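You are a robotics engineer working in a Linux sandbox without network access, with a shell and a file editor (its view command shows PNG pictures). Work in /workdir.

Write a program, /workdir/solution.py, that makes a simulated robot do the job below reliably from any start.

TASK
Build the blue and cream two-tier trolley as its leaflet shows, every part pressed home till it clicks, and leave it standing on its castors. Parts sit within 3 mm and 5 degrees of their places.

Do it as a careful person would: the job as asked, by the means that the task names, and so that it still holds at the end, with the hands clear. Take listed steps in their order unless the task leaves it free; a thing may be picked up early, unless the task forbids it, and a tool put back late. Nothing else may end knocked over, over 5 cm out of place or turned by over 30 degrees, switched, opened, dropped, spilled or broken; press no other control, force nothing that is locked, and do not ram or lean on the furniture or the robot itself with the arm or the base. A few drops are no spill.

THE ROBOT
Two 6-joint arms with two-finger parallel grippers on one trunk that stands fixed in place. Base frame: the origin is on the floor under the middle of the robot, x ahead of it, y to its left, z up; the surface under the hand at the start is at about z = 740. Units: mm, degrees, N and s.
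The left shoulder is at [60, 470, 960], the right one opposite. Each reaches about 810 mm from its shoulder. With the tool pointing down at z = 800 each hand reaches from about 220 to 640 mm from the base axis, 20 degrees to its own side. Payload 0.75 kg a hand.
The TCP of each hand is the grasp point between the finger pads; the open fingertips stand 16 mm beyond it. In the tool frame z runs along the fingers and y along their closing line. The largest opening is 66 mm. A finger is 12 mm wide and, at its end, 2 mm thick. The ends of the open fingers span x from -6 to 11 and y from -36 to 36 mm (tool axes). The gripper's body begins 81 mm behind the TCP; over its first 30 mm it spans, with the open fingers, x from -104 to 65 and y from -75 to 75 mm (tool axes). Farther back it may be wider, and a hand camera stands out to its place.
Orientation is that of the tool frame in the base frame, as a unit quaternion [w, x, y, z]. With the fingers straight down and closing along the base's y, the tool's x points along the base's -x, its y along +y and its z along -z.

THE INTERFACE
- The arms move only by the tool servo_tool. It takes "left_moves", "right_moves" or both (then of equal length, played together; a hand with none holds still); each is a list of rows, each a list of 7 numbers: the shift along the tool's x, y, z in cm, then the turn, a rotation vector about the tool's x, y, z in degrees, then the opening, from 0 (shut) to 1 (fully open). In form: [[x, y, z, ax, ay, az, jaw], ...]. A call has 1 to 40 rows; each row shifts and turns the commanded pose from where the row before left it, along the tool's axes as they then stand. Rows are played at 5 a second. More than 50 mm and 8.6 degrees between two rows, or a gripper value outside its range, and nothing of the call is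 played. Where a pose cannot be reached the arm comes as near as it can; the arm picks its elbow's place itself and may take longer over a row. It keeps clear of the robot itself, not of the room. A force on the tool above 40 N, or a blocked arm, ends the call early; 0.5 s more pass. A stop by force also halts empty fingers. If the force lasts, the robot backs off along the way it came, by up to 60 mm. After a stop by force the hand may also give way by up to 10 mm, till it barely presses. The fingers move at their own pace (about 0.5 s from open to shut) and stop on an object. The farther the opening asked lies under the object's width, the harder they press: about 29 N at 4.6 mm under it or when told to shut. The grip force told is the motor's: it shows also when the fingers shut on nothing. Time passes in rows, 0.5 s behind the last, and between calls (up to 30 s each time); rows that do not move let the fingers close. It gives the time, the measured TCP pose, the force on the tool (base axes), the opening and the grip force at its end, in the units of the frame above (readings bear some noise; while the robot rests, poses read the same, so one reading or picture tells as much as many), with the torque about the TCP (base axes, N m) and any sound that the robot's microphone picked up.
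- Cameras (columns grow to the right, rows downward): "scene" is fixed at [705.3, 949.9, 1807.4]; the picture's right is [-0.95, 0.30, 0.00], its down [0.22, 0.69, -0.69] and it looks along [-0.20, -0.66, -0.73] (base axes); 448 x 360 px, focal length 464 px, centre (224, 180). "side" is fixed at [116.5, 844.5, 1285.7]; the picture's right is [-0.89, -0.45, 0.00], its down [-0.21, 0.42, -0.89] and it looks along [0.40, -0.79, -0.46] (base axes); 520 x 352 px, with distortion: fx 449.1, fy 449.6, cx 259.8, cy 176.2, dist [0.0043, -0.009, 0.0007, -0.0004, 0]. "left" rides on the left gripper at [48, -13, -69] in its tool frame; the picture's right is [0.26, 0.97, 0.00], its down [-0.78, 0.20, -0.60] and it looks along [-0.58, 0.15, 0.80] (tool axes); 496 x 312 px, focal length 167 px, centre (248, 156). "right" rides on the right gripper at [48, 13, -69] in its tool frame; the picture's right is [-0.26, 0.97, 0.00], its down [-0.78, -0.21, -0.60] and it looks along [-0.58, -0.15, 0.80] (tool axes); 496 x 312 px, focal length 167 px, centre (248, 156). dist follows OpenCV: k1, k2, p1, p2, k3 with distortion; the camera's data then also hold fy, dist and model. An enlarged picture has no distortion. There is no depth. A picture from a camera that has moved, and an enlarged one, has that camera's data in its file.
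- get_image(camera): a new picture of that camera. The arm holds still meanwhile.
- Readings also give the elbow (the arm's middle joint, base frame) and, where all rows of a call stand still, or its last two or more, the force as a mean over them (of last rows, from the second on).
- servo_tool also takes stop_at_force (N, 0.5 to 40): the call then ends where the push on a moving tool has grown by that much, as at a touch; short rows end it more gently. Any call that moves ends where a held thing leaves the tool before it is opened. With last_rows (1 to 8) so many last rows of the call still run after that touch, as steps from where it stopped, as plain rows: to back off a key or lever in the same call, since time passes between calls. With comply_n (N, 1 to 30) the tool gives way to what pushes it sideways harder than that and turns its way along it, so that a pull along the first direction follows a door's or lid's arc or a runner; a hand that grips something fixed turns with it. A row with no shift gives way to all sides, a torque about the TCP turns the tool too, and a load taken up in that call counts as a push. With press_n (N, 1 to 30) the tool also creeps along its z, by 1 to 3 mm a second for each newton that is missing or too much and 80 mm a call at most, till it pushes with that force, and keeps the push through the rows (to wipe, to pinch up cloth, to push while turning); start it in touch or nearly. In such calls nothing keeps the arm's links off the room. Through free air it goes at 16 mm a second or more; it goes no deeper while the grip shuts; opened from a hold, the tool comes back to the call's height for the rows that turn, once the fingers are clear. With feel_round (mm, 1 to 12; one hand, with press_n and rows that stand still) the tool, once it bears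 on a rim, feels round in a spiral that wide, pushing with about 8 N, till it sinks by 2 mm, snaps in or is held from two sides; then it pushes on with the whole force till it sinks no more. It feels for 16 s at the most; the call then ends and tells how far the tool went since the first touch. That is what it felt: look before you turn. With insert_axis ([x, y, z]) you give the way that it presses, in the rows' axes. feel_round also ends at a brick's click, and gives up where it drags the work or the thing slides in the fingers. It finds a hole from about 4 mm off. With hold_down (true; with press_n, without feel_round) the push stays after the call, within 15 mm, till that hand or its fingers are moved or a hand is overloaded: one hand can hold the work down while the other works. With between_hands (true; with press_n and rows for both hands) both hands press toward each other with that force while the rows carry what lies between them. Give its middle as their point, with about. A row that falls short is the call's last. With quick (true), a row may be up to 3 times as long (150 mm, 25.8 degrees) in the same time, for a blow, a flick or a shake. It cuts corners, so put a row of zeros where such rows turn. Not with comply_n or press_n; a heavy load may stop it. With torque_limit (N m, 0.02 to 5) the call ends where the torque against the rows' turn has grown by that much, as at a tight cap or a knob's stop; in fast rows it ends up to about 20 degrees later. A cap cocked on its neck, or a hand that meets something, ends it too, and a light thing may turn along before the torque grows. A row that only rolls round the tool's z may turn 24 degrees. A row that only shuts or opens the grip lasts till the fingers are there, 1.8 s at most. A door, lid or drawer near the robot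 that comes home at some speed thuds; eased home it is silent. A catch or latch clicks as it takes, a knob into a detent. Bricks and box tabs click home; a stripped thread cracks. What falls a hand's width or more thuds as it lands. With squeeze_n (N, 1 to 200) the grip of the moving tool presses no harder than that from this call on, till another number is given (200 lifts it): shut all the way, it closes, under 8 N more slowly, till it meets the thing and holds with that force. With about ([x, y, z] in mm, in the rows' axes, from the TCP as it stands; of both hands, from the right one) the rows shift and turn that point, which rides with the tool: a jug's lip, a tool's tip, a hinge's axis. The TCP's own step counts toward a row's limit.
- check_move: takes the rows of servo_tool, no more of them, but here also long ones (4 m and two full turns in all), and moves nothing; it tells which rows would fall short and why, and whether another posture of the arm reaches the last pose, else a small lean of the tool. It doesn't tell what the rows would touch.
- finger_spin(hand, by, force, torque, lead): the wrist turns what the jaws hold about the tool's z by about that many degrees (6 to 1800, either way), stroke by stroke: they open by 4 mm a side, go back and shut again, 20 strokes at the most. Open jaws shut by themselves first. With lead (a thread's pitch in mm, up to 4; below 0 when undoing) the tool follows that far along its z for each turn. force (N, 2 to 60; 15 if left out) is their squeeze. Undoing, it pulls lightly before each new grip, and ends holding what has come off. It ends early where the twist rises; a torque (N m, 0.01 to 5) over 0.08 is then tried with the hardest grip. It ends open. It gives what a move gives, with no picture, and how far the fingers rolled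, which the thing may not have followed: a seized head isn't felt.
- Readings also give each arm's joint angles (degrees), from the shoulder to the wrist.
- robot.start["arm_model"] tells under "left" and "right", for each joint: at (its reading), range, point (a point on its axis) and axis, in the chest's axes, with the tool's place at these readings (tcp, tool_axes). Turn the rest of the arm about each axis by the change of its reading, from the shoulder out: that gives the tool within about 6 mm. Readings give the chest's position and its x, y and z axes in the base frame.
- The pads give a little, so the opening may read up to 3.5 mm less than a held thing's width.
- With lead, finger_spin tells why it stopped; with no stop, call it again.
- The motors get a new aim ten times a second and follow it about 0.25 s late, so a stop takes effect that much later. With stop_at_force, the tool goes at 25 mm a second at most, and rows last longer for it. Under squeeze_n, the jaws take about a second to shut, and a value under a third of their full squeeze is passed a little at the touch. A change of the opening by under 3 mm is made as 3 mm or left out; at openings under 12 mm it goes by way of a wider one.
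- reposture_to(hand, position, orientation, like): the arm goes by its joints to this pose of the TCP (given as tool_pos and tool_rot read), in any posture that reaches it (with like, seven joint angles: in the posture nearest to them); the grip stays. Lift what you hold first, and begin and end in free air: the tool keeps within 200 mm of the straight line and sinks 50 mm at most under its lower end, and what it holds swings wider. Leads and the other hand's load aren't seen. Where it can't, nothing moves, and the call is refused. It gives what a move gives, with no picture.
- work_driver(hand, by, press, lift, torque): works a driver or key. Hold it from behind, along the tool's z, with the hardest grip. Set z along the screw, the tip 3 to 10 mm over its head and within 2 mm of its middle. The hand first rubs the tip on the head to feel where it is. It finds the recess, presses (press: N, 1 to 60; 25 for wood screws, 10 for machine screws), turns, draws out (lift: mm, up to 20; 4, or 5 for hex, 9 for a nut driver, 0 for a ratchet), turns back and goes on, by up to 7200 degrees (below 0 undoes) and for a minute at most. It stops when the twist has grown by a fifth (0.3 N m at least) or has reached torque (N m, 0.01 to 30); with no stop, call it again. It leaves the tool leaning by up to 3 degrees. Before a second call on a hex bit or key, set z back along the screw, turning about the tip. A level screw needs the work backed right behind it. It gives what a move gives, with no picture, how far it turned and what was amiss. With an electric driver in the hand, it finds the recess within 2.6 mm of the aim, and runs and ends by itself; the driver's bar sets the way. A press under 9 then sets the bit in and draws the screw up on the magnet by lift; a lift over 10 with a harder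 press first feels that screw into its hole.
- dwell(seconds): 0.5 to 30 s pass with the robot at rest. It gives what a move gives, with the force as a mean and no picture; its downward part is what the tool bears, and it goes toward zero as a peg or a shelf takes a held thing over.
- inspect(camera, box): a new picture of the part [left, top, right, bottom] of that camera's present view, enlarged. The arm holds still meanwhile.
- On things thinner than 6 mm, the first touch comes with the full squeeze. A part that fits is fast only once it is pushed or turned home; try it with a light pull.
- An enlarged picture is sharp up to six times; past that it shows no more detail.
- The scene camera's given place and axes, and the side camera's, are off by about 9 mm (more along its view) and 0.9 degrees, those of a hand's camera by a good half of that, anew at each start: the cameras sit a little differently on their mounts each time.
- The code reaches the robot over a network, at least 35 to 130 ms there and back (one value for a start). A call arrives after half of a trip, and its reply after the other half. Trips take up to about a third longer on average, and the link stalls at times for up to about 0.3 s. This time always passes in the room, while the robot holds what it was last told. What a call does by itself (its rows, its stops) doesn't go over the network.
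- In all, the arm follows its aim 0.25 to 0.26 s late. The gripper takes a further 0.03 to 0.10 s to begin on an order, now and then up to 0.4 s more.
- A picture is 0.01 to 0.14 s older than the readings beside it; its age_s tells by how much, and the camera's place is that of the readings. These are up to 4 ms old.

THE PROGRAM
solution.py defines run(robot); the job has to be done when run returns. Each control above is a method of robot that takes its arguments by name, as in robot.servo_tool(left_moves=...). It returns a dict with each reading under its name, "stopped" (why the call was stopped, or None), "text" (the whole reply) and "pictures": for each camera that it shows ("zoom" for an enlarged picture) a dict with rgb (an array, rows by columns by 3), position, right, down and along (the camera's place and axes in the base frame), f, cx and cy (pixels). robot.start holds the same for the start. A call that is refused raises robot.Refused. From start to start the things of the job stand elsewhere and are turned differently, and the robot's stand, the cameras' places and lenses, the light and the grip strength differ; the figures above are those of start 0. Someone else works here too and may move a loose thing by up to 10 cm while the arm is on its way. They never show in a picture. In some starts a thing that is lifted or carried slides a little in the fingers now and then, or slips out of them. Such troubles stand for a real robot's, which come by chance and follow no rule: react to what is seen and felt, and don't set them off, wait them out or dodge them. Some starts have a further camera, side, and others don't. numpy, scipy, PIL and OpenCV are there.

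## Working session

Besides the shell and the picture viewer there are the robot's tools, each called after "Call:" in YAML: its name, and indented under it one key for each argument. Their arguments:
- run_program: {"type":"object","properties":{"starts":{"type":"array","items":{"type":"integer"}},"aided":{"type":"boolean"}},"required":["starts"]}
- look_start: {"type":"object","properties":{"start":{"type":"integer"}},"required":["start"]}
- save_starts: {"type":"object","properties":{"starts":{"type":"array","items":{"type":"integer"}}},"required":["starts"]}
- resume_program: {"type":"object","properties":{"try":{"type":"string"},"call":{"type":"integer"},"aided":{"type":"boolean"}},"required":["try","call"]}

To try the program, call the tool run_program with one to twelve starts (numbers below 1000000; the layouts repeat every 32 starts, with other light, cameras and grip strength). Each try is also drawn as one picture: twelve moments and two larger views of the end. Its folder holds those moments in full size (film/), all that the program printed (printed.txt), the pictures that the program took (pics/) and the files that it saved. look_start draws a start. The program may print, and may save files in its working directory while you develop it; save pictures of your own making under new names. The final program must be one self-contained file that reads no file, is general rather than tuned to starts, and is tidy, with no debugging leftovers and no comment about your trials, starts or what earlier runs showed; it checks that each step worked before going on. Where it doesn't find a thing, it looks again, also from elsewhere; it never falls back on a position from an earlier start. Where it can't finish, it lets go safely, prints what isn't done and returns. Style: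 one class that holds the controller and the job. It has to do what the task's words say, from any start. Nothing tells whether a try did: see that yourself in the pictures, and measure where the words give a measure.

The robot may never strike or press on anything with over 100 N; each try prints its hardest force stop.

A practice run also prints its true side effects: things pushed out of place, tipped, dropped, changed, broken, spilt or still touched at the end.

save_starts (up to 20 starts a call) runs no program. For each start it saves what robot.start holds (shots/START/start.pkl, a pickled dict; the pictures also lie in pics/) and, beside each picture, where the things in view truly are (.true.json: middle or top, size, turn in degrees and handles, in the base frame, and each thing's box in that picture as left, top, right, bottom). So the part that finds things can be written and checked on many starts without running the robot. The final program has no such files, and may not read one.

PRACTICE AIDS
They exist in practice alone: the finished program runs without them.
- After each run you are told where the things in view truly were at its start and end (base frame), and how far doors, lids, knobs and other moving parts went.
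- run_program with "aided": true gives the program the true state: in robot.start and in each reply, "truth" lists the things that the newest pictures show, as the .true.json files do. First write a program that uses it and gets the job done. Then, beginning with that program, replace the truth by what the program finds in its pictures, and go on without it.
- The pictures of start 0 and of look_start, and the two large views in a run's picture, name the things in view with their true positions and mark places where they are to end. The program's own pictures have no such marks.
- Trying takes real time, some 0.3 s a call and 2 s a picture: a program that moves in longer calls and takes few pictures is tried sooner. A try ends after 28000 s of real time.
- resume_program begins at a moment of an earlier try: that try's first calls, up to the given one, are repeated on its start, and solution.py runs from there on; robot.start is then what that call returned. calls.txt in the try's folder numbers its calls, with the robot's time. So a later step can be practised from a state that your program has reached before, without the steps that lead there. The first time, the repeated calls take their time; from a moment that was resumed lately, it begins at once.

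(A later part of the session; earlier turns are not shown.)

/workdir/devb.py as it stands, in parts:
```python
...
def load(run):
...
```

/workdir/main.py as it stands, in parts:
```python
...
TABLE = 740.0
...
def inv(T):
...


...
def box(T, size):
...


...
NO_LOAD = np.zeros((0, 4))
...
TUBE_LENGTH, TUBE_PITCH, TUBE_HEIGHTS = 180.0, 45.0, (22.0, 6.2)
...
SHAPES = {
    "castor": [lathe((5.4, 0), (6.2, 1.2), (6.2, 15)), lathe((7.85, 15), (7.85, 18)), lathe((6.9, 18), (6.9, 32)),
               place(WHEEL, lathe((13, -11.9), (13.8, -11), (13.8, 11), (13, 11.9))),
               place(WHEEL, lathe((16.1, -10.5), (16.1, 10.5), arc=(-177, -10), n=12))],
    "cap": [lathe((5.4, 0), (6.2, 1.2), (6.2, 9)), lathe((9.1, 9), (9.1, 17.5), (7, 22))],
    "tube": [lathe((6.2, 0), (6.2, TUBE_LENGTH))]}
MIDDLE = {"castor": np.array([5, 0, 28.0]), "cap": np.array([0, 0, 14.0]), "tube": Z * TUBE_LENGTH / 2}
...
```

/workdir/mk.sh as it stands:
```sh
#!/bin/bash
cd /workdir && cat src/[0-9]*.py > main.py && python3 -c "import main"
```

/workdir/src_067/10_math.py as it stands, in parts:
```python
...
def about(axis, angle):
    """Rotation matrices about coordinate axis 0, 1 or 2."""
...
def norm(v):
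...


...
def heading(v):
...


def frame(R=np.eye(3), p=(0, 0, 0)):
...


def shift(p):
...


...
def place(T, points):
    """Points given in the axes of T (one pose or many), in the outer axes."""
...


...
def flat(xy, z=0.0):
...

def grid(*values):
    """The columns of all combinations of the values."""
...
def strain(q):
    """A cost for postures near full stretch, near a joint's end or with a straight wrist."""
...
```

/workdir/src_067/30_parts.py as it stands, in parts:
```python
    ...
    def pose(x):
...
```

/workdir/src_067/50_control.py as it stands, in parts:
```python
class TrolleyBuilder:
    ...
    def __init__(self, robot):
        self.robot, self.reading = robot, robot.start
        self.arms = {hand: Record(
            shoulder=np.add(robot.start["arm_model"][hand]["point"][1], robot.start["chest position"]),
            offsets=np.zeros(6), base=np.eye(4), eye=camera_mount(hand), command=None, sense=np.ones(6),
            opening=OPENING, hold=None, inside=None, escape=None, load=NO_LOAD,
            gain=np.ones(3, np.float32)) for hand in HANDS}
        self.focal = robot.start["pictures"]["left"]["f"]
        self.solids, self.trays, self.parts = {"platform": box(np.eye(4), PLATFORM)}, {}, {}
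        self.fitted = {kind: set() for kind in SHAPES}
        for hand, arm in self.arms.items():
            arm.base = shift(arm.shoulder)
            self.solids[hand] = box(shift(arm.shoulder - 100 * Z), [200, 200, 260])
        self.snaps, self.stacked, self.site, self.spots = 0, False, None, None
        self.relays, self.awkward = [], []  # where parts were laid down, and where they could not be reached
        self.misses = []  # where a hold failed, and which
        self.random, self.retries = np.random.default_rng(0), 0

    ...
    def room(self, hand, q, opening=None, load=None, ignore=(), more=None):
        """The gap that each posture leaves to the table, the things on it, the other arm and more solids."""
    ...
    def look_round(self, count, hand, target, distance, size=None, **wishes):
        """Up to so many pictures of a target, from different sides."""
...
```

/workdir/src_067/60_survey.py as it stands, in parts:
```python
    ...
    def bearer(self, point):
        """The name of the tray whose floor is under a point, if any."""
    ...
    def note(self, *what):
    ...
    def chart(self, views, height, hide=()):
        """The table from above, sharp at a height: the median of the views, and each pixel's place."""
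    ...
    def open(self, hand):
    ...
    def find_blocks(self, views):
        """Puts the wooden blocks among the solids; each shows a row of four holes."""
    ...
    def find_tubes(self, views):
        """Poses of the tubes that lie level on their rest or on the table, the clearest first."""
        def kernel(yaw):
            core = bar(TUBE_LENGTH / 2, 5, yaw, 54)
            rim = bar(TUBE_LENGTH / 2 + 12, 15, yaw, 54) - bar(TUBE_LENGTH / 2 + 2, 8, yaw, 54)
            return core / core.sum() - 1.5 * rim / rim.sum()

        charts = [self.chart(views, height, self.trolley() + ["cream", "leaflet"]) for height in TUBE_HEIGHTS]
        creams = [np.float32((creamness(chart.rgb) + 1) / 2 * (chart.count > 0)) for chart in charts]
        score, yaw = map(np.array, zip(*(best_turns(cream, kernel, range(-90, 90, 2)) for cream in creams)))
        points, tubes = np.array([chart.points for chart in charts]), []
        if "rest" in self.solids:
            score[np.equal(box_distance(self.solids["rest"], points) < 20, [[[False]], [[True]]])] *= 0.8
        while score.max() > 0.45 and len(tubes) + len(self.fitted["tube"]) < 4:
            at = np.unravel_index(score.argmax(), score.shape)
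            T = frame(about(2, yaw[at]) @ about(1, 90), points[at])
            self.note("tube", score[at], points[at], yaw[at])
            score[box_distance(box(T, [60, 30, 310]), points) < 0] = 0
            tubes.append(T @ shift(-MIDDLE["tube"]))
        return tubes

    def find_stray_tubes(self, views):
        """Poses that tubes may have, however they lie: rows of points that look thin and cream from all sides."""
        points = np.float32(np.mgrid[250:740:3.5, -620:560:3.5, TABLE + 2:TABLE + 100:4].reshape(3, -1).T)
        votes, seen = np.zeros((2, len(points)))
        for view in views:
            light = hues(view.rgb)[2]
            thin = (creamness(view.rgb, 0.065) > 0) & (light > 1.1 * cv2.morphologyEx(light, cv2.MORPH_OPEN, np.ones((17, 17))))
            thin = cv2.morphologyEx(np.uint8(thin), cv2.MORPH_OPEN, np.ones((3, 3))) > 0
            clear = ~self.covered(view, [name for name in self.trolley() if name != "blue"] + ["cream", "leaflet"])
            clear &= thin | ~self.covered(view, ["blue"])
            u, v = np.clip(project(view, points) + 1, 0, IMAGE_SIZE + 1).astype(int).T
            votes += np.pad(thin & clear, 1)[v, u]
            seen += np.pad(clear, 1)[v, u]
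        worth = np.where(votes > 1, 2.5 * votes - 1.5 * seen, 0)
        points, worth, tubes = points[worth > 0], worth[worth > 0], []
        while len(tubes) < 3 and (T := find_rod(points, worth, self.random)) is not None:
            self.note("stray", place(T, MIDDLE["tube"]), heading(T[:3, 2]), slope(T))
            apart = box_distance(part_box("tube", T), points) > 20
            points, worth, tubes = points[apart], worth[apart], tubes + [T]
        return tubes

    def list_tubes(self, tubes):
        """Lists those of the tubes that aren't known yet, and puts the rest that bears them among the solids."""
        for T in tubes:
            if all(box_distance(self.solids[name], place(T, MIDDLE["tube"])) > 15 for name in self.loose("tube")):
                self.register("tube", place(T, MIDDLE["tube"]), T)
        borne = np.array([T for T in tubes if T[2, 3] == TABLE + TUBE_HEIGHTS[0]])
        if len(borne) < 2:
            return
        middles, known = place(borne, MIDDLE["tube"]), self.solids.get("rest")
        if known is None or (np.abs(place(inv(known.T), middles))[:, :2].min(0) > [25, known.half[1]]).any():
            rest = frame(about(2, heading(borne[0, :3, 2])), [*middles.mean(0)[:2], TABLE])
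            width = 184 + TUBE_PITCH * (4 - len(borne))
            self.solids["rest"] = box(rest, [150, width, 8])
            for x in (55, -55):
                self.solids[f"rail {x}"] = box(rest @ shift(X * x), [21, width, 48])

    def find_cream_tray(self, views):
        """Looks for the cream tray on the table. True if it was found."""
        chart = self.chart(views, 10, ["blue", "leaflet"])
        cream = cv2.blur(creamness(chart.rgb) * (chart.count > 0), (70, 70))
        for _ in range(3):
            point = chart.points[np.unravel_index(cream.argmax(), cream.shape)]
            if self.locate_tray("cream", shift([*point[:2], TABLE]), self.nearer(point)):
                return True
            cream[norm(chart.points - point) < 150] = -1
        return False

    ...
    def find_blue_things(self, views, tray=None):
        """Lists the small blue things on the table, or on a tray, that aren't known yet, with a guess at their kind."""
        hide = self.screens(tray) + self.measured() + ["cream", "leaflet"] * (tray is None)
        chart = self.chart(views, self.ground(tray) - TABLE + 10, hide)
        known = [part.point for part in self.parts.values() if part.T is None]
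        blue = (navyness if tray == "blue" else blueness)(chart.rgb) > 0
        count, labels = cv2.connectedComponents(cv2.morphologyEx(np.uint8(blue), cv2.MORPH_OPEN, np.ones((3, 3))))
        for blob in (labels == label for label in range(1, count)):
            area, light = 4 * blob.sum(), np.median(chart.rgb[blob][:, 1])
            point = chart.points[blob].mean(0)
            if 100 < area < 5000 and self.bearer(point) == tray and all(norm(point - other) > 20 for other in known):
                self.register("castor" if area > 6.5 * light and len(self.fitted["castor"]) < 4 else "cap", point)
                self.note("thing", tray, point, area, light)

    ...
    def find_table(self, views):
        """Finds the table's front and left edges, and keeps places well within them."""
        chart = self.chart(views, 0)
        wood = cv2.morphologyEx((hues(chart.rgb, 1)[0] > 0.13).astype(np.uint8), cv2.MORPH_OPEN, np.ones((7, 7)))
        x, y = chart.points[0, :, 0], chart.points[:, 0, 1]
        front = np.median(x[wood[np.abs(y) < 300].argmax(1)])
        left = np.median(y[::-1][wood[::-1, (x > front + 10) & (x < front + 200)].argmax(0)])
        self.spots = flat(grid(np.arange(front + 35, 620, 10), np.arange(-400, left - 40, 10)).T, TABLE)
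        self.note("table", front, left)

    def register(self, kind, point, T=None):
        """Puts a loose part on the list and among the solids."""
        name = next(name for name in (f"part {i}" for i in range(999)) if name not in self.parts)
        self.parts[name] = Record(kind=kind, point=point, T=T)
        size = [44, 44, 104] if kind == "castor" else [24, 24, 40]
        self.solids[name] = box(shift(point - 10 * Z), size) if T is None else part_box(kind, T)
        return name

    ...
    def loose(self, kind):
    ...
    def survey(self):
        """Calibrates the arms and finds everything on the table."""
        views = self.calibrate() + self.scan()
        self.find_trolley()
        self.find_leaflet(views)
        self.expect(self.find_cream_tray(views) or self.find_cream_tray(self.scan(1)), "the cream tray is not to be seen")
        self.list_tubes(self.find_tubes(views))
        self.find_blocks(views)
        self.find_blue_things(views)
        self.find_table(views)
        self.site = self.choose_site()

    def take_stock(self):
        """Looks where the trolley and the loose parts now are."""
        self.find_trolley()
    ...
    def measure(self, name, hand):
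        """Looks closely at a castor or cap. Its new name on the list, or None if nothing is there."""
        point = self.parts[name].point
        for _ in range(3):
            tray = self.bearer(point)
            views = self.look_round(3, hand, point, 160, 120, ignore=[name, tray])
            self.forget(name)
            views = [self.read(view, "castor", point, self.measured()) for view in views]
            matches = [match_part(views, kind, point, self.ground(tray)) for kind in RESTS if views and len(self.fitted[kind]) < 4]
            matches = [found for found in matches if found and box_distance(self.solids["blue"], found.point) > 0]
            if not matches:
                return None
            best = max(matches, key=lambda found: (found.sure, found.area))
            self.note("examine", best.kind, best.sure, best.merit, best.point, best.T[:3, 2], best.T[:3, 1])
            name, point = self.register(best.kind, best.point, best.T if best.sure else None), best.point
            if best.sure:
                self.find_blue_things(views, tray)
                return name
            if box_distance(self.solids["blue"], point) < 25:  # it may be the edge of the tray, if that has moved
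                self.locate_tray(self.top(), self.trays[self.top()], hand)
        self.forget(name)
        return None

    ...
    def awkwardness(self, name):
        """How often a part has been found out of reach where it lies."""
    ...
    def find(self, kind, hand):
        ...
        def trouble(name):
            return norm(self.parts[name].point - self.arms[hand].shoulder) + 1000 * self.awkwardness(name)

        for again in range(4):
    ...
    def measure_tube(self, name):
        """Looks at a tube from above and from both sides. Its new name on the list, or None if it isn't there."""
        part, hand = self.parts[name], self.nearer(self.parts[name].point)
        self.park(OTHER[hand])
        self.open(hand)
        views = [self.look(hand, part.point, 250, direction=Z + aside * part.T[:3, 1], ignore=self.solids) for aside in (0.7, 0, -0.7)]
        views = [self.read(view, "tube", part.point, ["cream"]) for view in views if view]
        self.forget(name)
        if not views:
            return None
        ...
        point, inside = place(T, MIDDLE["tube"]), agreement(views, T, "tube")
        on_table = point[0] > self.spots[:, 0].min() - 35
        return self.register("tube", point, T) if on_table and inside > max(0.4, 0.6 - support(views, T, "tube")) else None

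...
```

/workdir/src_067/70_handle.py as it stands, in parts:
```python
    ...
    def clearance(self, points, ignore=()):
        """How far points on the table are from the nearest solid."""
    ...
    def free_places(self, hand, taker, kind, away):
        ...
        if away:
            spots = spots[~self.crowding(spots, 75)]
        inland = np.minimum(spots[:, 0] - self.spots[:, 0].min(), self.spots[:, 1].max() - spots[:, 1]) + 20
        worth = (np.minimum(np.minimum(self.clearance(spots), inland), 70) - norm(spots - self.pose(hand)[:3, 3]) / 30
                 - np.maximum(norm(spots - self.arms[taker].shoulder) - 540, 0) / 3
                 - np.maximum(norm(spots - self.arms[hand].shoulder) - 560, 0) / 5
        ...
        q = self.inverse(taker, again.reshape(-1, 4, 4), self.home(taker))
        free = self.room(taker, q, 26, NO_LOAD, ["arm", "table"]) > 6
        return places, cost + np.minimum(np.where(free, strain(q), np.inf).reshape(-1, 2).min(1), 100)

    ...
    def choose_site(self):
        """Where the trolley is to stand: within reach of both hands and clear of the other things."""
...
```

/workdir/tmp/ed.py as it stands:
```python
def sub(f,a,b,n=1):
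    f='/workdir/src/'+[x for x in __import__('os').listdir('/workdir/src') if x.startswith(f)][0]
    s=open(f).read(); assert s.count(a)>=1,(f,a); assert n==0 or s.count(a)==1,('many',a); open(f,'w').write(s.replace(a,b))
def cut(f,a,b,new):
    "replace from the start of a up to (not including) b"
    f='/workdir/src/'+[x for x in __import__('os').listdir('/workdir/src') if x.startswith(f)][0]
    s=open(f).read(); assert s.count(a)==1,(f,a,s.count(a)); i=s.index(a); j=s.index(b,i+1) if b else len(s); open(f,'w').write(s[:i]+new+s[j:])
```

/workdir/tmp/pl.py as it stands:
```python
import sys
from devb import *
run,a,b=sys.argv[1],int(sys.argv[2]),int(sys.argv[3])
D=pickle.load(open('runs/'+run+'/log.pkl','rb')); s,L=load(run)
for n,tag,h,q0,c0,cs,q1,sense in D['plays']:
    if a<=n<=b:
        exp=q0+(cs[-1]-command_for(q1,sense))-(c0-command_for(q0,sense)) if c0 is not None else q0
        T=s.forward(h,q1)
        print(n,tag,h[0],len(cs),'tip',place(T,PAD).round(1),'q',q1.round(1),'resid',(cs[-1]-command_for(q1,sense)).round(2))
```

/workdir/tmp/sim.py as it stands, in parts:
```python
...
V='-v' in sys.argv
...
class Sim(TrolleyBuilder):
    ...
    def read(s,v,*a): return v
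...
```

```bash
cd /workdir; ./py - <<'E'
from ed import *
cut('60','        borne = np.array([T for T in tubes if T[2, 3]','    def find_cream_tray','''        borne = np.array([T for T in tubes if T[2, 3] == TABLE + TUBE_HEIGHTS[0]])
        if len(borne) < 2:
            return
        middles, known = place(borne, MIDDLE["tube"]), self.solids.get("rest")
        rest = frame(about(2, heading(borne[0, :3, 2])), [*middles[0, :2], TABLE])
        offsets = place(inv(rest), middles)[:, :2]
        offsets = offsets[(np.abs(offsets) < [25, 3.4 * TUBE_PITCH]).all(1)]
        rest, spare = rest @ shift([*(offsets.min(0) + offsets.max(0)) / 2, 0]), 3 * TUBE_PITCH - np.ptp(offsets[:, 1])
        if spare < 2.5 * TUBE_PITCH and (known is None or 204 + spare < 2 * known.half[1]
                                         or (np.abs(place(inv(known.T), middles))[:, :2].min(0) > [25, known.half[1]]).any()):
            self.solids["rest"] = box(rest, [150, 184 + spare, 8])
            for x in (55, -55):
                self.solids[f"rail {x}"] = box(rest @ shift(X * x), [21, 184 + spare, 48])

''')
sub('60','''        if "rest" in self.solids:
            score[np.equal''','''        score[self.inland(points) < 20] = 0
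        if "rest" in self.solids:
            score[np.equal''')
sub('60','np.mgrid[250:740:3.5,','np.mgrid[self.front:740:3.5,')
sub('60','''        blue = (navyness if tray == "blue" else blueness)(chart.rgb) > 0
''','''        blue = ((navyness if tray == "blue" else blueness)(chart.rgb) > 0) & (chart.points[..., 0] > self.front)
''')
cut('60','        front = np.median(x[wood','    def register','''        self.front = np.median(x[wood[np.abs(y) < 300].argmax(1)])
        self.left = np.median(y[::-1][wood[::-1, (x > self.front + 10) & (x < self.front + 200)].argmax(0)])
        self.spots = flat(grid(np.arange(self.front + 35, 620, 10), np.arange(-400, self.left - 40, 10)).T, TABLE)
        self.note("table", self.front, self.left)

    def inland(self, points):
        """How far points lie within the table's front and left edges."""
        return np.minimum(points[..., 0] - self.front, self.left - points[..., 1])

''')
sub('60','''        self.list_tubes(self.find_tubes(views))
        self.find_blocks(views)
        self.find_blue_things(views)
        self.find_table(views)
''','''        self.find_table(views)
        self.list_tubes(self.find_tubes(views))
        self.find_blocks(views)
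        self.find_blue_things(views)
''')
sub('60','''        on_table = point[0] > self.spots[:, 0].min() - 35
        return self.register("tube", point, T) if on_table and inside >''','''        on_table = point[0] > self.front
        return self.register("tube", point, T) if on_table and inside >''')
sub('60','''            views = self.look_round(3, hand, point, 160, 120, ignore=[name, tray])
''','''            views = (self.look_round(3, hand, point, 160, 120, ignore=[name, tray])
                     or self.look_round(3, hand, point, 160, 120, ignore=self.solids))
''')
sub('60','''            return norm(self.parts[name].point - self.arms[hand].shoulder) + 1000 * self.awkwardness(name)
''','''            point = self.parts[name].point
            return norm(point - self.arms[hand].shoulder) + 500 * bool(self.bearer(point)) + 1000 * self.awkwardness(name)
''')
sub('70','''        inland = np.minimum(spots[:, 0] - self.spots[:, 0].min(), self.spots[:, 1].max() - spots[:, 1]) + 20
        worth = (np.minimum(np.minimum(self.clearance(spots), inland), 70) - norm(spots - self.pose(hand)[:3, 3]) / 30
''','''        free = np.minimum(self.clearance(spots), self.inland(spots) - 20)
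        worth = (np.minimum(free, 70) - norm(spots - self.pose(hand)[:3, 3]) / 30
''')
sub('70','''        free = self.room(taker, q, 26, NO_LOAD, ["arm", "table"]) > 6
        return places, cost + np.minimum(np.where(free, strain(q), np.inf)''','''        roomy = self.room(taker, q, 26, NO_LOAD, ["arm", "table"]) > 6
        return places, cost + np.minimum(np.where(roomy, strain(q), np.inf)''')
sub('50','''        self.snaps, self.stacked, self.site, self.spots = 0, False, None, None
''','''        self.snaps, self.stacked, self.site = 0, False, None
        self.front, self.left, self.spots = None, None, None  # the table's edges, and places well within them
''')
E
./mk.sh; cat sims.sh; grep -n "spots\|front" tmp/sim*.py sim*.py 2>/dev/null | head
```

```text
export OMP_NUM_THREADS=1; cd /workdir; (./py tmp/sim.py 0 1 2 3 4 5 6 7 8 9 10 11 12 13 14 15 > tmp/s1.txt 2>&1 &  ./py tmp/sim.py 16 17 18 19 20 21 22 23 24 25 26 27 28 29 30 31 > tmp/s2.txt 2>&1; wait); cat tmp/s1.txt tmp/s2.txt | cut -c1-200
tmp/sim.py:43:        s.spots=flat(grid(np.arange(x0-250+35,620,10),np.arange(-400,y0+460,10)).T,TABLE)
```

```bash
cd /workdir; sed -i 's/        s.spots=flat(grid(np.arange(x0-250+35,620,10),np.arange(-400,y0+460,10)).T,TABLE)/        s.front,s.left=x0-248,y0+497; s.spots=flat(grid(np.arange(x0-250+35,620,10),np.arange(-400,y0+460,10)).T,TABLE)/' tmp/sim.py; cat > tmp/sv.py <<'E'
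import sys,re
from devb import *
for run in sys.argv[1:]:
    s,L=load(run)
    n=int(re.search(r'v(\d+)\] MARK finding',open('/workdir/runs/%s/notes.txt'%run).read()).group(1))
    views=[V for V in L[:n] if V.tag in('pattern_views','scan')]
    old=L[n].solids
    s.solids={k:v for k,v in old.items() if k in('platform','left','right','blue','cream','leaflet')}; s.parts={}; s.fitted={k:set() for k in SHAPES}; s.stacked=False
    s.trays={'blue':frame(about(2,90)@about(0,180),[*old['blue'].T[:2,3],774]),'cream':frame(old['cream'].T[:3,:3],[*old['cream'].T[:2,3],740])}
    out=[]; s.note=lambda *a: out.append(a)
    s.find_table(views); s.list_tubes(s.find_tubes(views)); s.find_blocks(views); s.find_blue_things(views); site=s.choose_site()
    print(run,'front',s.front,s.left,'tubes',len(s.loose('tube')),'things',len(s.loose('castor')),len(s.loose('cap')),'rest',s.solids['rest'].T[:2,3].round(),s.solids['rest'].half[1].round(),'was',old['rest'].T[:2,3].round(),old['rest'].half[1],'site',site[:2,3])
E
./py tmp/sv.py 067_start142 067_start141 067_start140 067_start139 067_start138 067_start137 067_start136 061_start21 061_start22 060_start82
```

```text
067_start142 front 252.0 450.0 tubes 4 things 4 4 rest [555. 268.] 92.0 was [490. 164.] 92.0 site [460. -30.]
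067_start141 front 200.0 504.0 tubes 4 things 4 4 rest [527. 327.] 92.0 was [527. 327.] 92.0 site [405.  -5.]
067_start140 front 252.0 457.0 tubes 4 things 4 5 rest [510. 271.] 92.0 was [513. 271.] 92.0 site [460. -35.]
067_start139 front 250.0 456.0 tubes 4 things 4 5 rest [570. 286.] 92.0 was [570. 286.] 92.0 site [460. -35.]
067_start138 front 252.0 556.0 tubes 4 things 4 4 rest [591. 403.] 92.0 was [591. 402.] 92.0 site [460.   0.]
067_start137 front 256.0 408.0 tubes 4 things 4 4 rest [626. 202.] 94.0 was [626. 202.] 92.0 site [460. -85.]
067_start136 front 258.0 558.0 tubes 4 things 4 4 rest [526. 390.] 92.0 was [526. 390.] 92.0 site [465.  30.]
061_start21 front 304.0 410.0 tubes 4 things 4 3 rest [568. 221.] 92.0 was [568. 222.] 92.0 site [510. -75.]
061_start22 front 244.0 460.0 tubes 4 things 4 4 rest [574. 273.] 92.0 was [574. 273.] 92.0 site [450. -40.]
060_start82 front 250.0 554.0 tubes 4 things 4 4 rest [496. 371.] 92.0 was [497. 372.] 92.0 site [460.  45.]
```

```bash
cd /workdir; grep -B4 -A3 "a cap's socket" runs/067_start142/notes.txt | cut -c1-140; grep -B6 "isn't where" runs/067_start142/notes.txt | cut -c1-140; ./py tmp/wv.py 067_start140:91 067_start142:663,666,667,668,825,826; ./py tmp/pl.py 067_start140 428 434
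```

```text
[3244 t4043 v824] REFUSED reposture_to it found no way there; nothing moved [ 67.13   6.81   0.    62.44 -83.4   36.77 -37.44]
[3250 t4050 v825] tray cream 111 [393.3  -55.95 960.08] [-0.  0.  1.] 89.47
[3257 t4058 v827] watch cap 2 0.51 [ 7.63  0.9  -2.24] [ 0.  -4.5  0. ]
[3260 t4066 v827] hooked [-1.    1.03  0.87] 16.4
[3262 t4069 v827] TROUBLE a cap's socket can't be reached
[3264 t4072 v827] lay [449.  350.  746.2] 40.0 -38.1 [ -5.9   42.83  89.78 -22.66  71.09 144.  ]
[3274 t4089 v828] tray cream 120 [388.78 -52.36 959.93] [-0.  0.  1.] 90.11
[3323 t4147 v841] capped 0 2 -1.0
[2390 t2901 v667] last look castor 0.83 0.93 17.17 [ -62.72   50.11   72.07   15.54   72.68 -138.35]
[2397 t2911 v667] took stem [10.9]
[2397 t2911 v667] lift [0, 0, 0]
[2398 t2913 v667] meet [330.   0. 910.] [ 0.43 -0.74  0.52] 15.29 [-59.36  27.35  79.42  -0.56  54.63  -1.38]
[2408 t2930 v667] taker 15.57 [ 38.3   26.71 101.41  86.04  51.83 -36.83] [-3.01  1.05 -0.54]
[2420 t2946 v669] watch castor 2 0.16 [0.29 0.9  1.11] [-0.   2.7 -0. ]
[2420 t2946 v669] TROUBLE a part isn't where it was in the fingers
429 glide/settle r 20 tip [ 428.8 -252.5  744.6] q [ 31.3  34.6 100.6  -1.9  43.6  25.5] resid [-0.   -0.08  0.31 -0.04 -0.58  0.17]
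430 settle/close_in r 2 tip [ 429.7 -252.7  743. ] q [ 31.3  34.7 100.9  -2.2  42.8  25.9] resid [-0.03 -0.09  0.19  0.05 -0.15 -0.09]
431 settle/close_in r 2 tip [ 428.6 -253.7  742. ] q [ 31.3  34.7 101.1  -2.3  42.8  25.9] resid [-0.01 -0.13  0.    0.17  0.04 -0.26]
432 settle/close_in r 2 tip [ 429.  -252.7  743.7] q [ 31.3  34.7 100.6  -2.1  43.5  25.7] resid [-0.04 -0.14  0.05  0.15 -0.03 -0.27]
434 glide/let_go l 2 tip [ 325.8  401.9 1099.6] q [-14.8 -25.3 105.4   0.1  84.9   0.3] resid [-0.19  0.32 -0.41 -0.09  0.08 -0.3 ]
```

View /workdir/tmp/o.png

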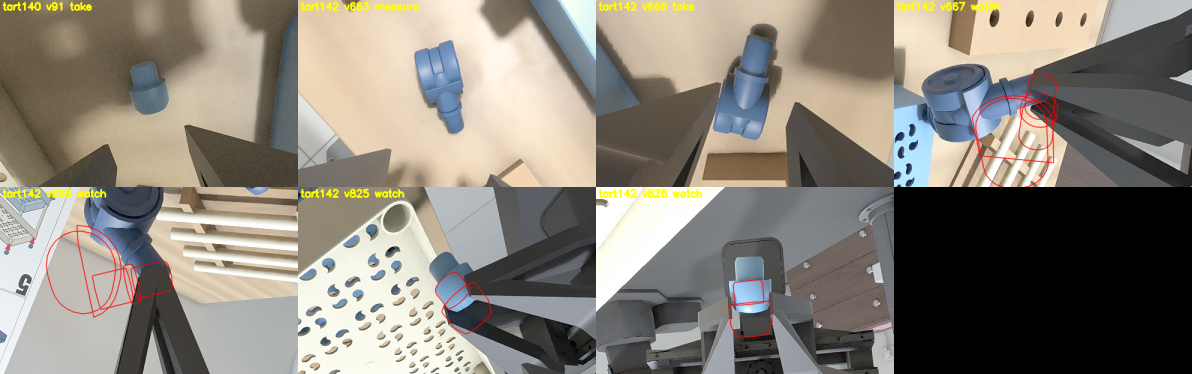

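```bash
cd /workdir; cp -r src src_068; ./py - <<'E'
import glob,re,numpy as np
for f in sorted(glob.glob('runs/05[7-9]*/notes.txt')+glob.glob('runs/06*/notes.txt')):
    L=open(f).read().split('\n')
    for i,l in enumerate(L):
        m=re.search(r'v(\d+)\] watch (cap|castor) (\d) ([\d.]+) \[(.*?)\] \[(.*?)\]',l)
        if m:
            d=np.array(m.group(5).split(),float); r=np.array(m.group(6).split(),float)
            if np.linalg.norm(d)>4.5:
                nxt=[x.split('] ',1)[1][:45] for x in L[i+1:i+5] if x]
                print(f[5:-10],m.group(1),m.group(2),m.group(4),d,r[1],'|',' ; '.join(nxt[:3]))
E
```

```text
057_start42 205 cap 0.61 [2.17 1.   3.82] 13.2 | insert cap 2 9 17.1 [29.16 28.48 78.03 56.43  ; tray cream 100 [442.33  34.06 960.19] [-0. -0 ; watch cap 2 0.59 [ 0.49  1.   -0.2 ] [-0.   1
057_start50 192 cap 0.61 [-0.82  0.3  -5.41] 3.0 | hooked [-3.48  1.77 -8.04] 16.4 ; push 9 [0, 0] [-1.72  0.35  0.32] [[0.9, -1.2 ; push 13 [0, 0] [-2.06  0.42  0.28] [[1.5, -0.
057_start50 195 cap 0.53 [ 2.66  0.2  -4.42] -1.5 | hooked [-4.94  0.69 -4.57] 16.4 ; push 9 [0, 0] [-0.88  0.22  4.02] [[1.7, -0.9 ; push 13 [0, 0] [-1.04  0.37  3.94] [[0.9, -0.
057_start50 198 cap 0.56 [-9.65 -0.2   6.56] 4.8 | hooked [-5.74 -2.08 -3.01] 16.4 ; TROUBLE a cap's socket can't be reached ; lay [487.  510.  746.2] -40.0 -16.69 [  8.15 
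058_start69 101 castor 0.44 [ 4.2 -0.8 -3. ] -1.2 | hooked [ -3.16   4.94 -11.71] 29.7 ; push 9 [0, 0] [1.29 0.05 2.95] [[4.5, -3.0, 1 ; TEXT ['heard: snap']
058_start78 43 castor 0.38 [ 6.91 -0.5  10.64] 16.2 | taker 10.72 [-30.88  47.89  73.47 -77.64  82. ; handed 36.9 [0.55 4.64 0.24] [ 0.13 -0.39 -0. ; watch castor 2 0.41 [-2.22 -0.2  -3.86] [-0. 
058_start80 56 castor 0.32 [-3.38 -0.4   3.42] 2.4 | hooked [ -5.8   -3.59 -11.95] 30.5 ; push 9 [0, 0] [0.52 0.84 0.1 ] [[3.3, 3.4, 11 ; push 16 [0, 0] [ 0.4   0.73 -0.01] [[0.1, -1.
058_start83 210 cap 0.7 [-2.56 -0.5  -3.82] -5.7 | hooked [-2.53  2.44 -8.49] 16.6 ; TEXT ['heard: snap'] ; push 9 [0, 0] [-0.48  0.47 -1.21] [[4.9, -2.4
059_start72 221 cap 0.41 [4.73 1.2  0.34] 6.0 | hooked [-4.76  0.84 -8.51] 16.8 ; TEXT ['heard: snap'] ; push 9 [0, 0] [-3.18 -0.7  -2.74] [[1.1, -0.9
060_start100 191 castor 0.32 [-6.71  1.7  -3.77] -8.7 | hooked [ -6.95   2.52 -10.32] 29.5 ; push 9 [0, 0] [1.56 1.22 0.51] [[7.8, -4.4, 1 ; push 16 [0, 0] [1.71 1.57 0.17] [[8.4, -5.2, 
060_start100 1021 cap 0.58 [-6.12  0.2  -5.73] -7.2 | hooked [-1.59  2.63 -7.23] 16.2 ; push 9 [0, 0] [-0.93  1.17 -0.3 ] [[1.4, -0.4 ; TEXT ['heard: snap']
060_start81 68 castor 0.58 [ 2.99 -0.7   3.62] 12.6 | taker 15.72 [-35.6   31.64 102.6  -95.09  62. ; handed 30.4 [-1.09  1.23 -0.49] [-0.17 -0.6   ; insert castor 1 0 9.73 [ -36.85   43.84   74.
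060_start97 69 castor 0.49 [ 8.21 -0.   -5.69] -0.9 | hooked [ 4.   -1.43  4.71] 29.8 ; insert castor 1 0 34.25 [ -36.11   30.85   99 ; tray blue 116 [502.05  62.53 773.96] [ 0. -0.
060_start97 72 castor 0.7 [-8.25 -0.2   4.51] 2.4 | hooked [-5.2   4.21 -9.2 ] 29.6 ; TEXT ['heard: snap'] ; push 9 [0, 0] [-0.77  0.47  0.24] [[1.9, -1.1
062_start22 191 cap 0.63 [ 3.4   0.   -4.01] 0.3 | hooked [-0.57  6.26 -8.85] 16.3 ; TEXT ['heard: snap'] ; push 9 [0, 0] [-0.46  1.14 -1.47] [[1.0, -1.6
062_start53 210 castor 0.29 [-7.32  0.3  -2.69] 3.9 | taker 12.39 [ 33.28  40.15  74.91  63.14  78. ; handed 32.5 [-3.15  1.99 -0.76] [ 1.3  -0.11  ; insert castor 2 12 7.39 [ 24.93  50.06  63.13
062_start53 213 castor 0.62 [-0.7   0.5   6.04] 3.6 | hooked [ -2.54  -3.12 -12.19] 32.2 ; push 9 [0, 0] [0.11 0.21 1.28] [[3.8, 2.4, 12 ; TEXT ['heard: snap']
062_start55 46 castor 0.35 [  4.63   1.7  -10.53] 12.0 | TROUBLE the load slipped out of the left hand ; lay [573.  480.  746.2] 100.0 -12.02 [ 14.69  ; tray blue 139 [505.35  56.82 773.92] [ 0. -0.
066_start128 89 castor 0.53 [-2.4 -1.9 -3.7] 0.6 | hooked [ -5.26   3.22 -11.12] 30.1 ; TEXT ['heard: snap'] ; push 9 [0, 0] [0.26 0.05 2.47] [[2.8, -2.4, 1
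067_start137 40 castor 0.5 [ 0.54  1.7  -7.52] -2.7 | hooked [ -2.93   4.98 -11.33] 27.9 ; TEXT ['heard: snap'] ; push 9 [0, 0] [0.92 0.05 0.09] [[2.8, -4.0, 1
067_start141 208 cap 0.58 [-3.48 -1.   -3.25] -5.1 | hooked [-1.26  3.3  -7.86] 16.3 ; TEXT ['heard: snap'] ; push 9 [0, 0] [-0.62  1.4  -0.75] [[1.6, -2.9
067_start142 811 cap 0.52 [-3.52  1.2  -3.75] -11.1 | hooked [-2.58 -1.85 -9.93] 16.4 ; TEXT ['heard: snap'] ; push 9 [0, 0] [-1.6  -1.16 -2.94] [[2.8, 0.3,
067_start142 827 cap 0.51 [ 7.63  0.9  -2.24] -4.5 | hooked [-1.    1.03  0.87] 16.4 ; TROUBLE a cap's socket can't be reached ; lay [449.  350.  746.2] 40.0 -38.1 [ -5.9   4
067_start142 855 cap 0.61 [-5.13  1.4   0.56] -5.7 | hooked [-1.7   3.09 -7.57] 16.4 ; TEXT ['heard: snap'] ; push 9 [0, 0] [-1.23  1.31 -0.27] [[-1.0, 2.9
067_start163 234 cap 0.41 [ 3.59  0.5  -3.06] 4.5 | hooked [ 0.2   4.94 -9.45] 16.2 ; TEXT ['heard: snap'] ; push 9 [0, 0] [-1.48  1.26 -1.96] [[4.2, -3.3
067_start163 242 cap 0.44 [5.65 1.7  5.12] -1.2 | hooked [ 1.15 -3.6  -8.05] 16.5 ; TEXT ['heard: snap'] ; push 9 [0, 0] [-0.21 -2.47 -2.47] [[-4.4, -2.
067_start163 251 cap 0.43 [-1.3  -0.   -7.04] -13.2 | insert cap 0 23 22.65 [-63.54   5.24 132.53 1 ; REFUSED reposture_to it found no way there; n ; tray cream 128 [462.83  12.72 959.96] [-0. -0
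```

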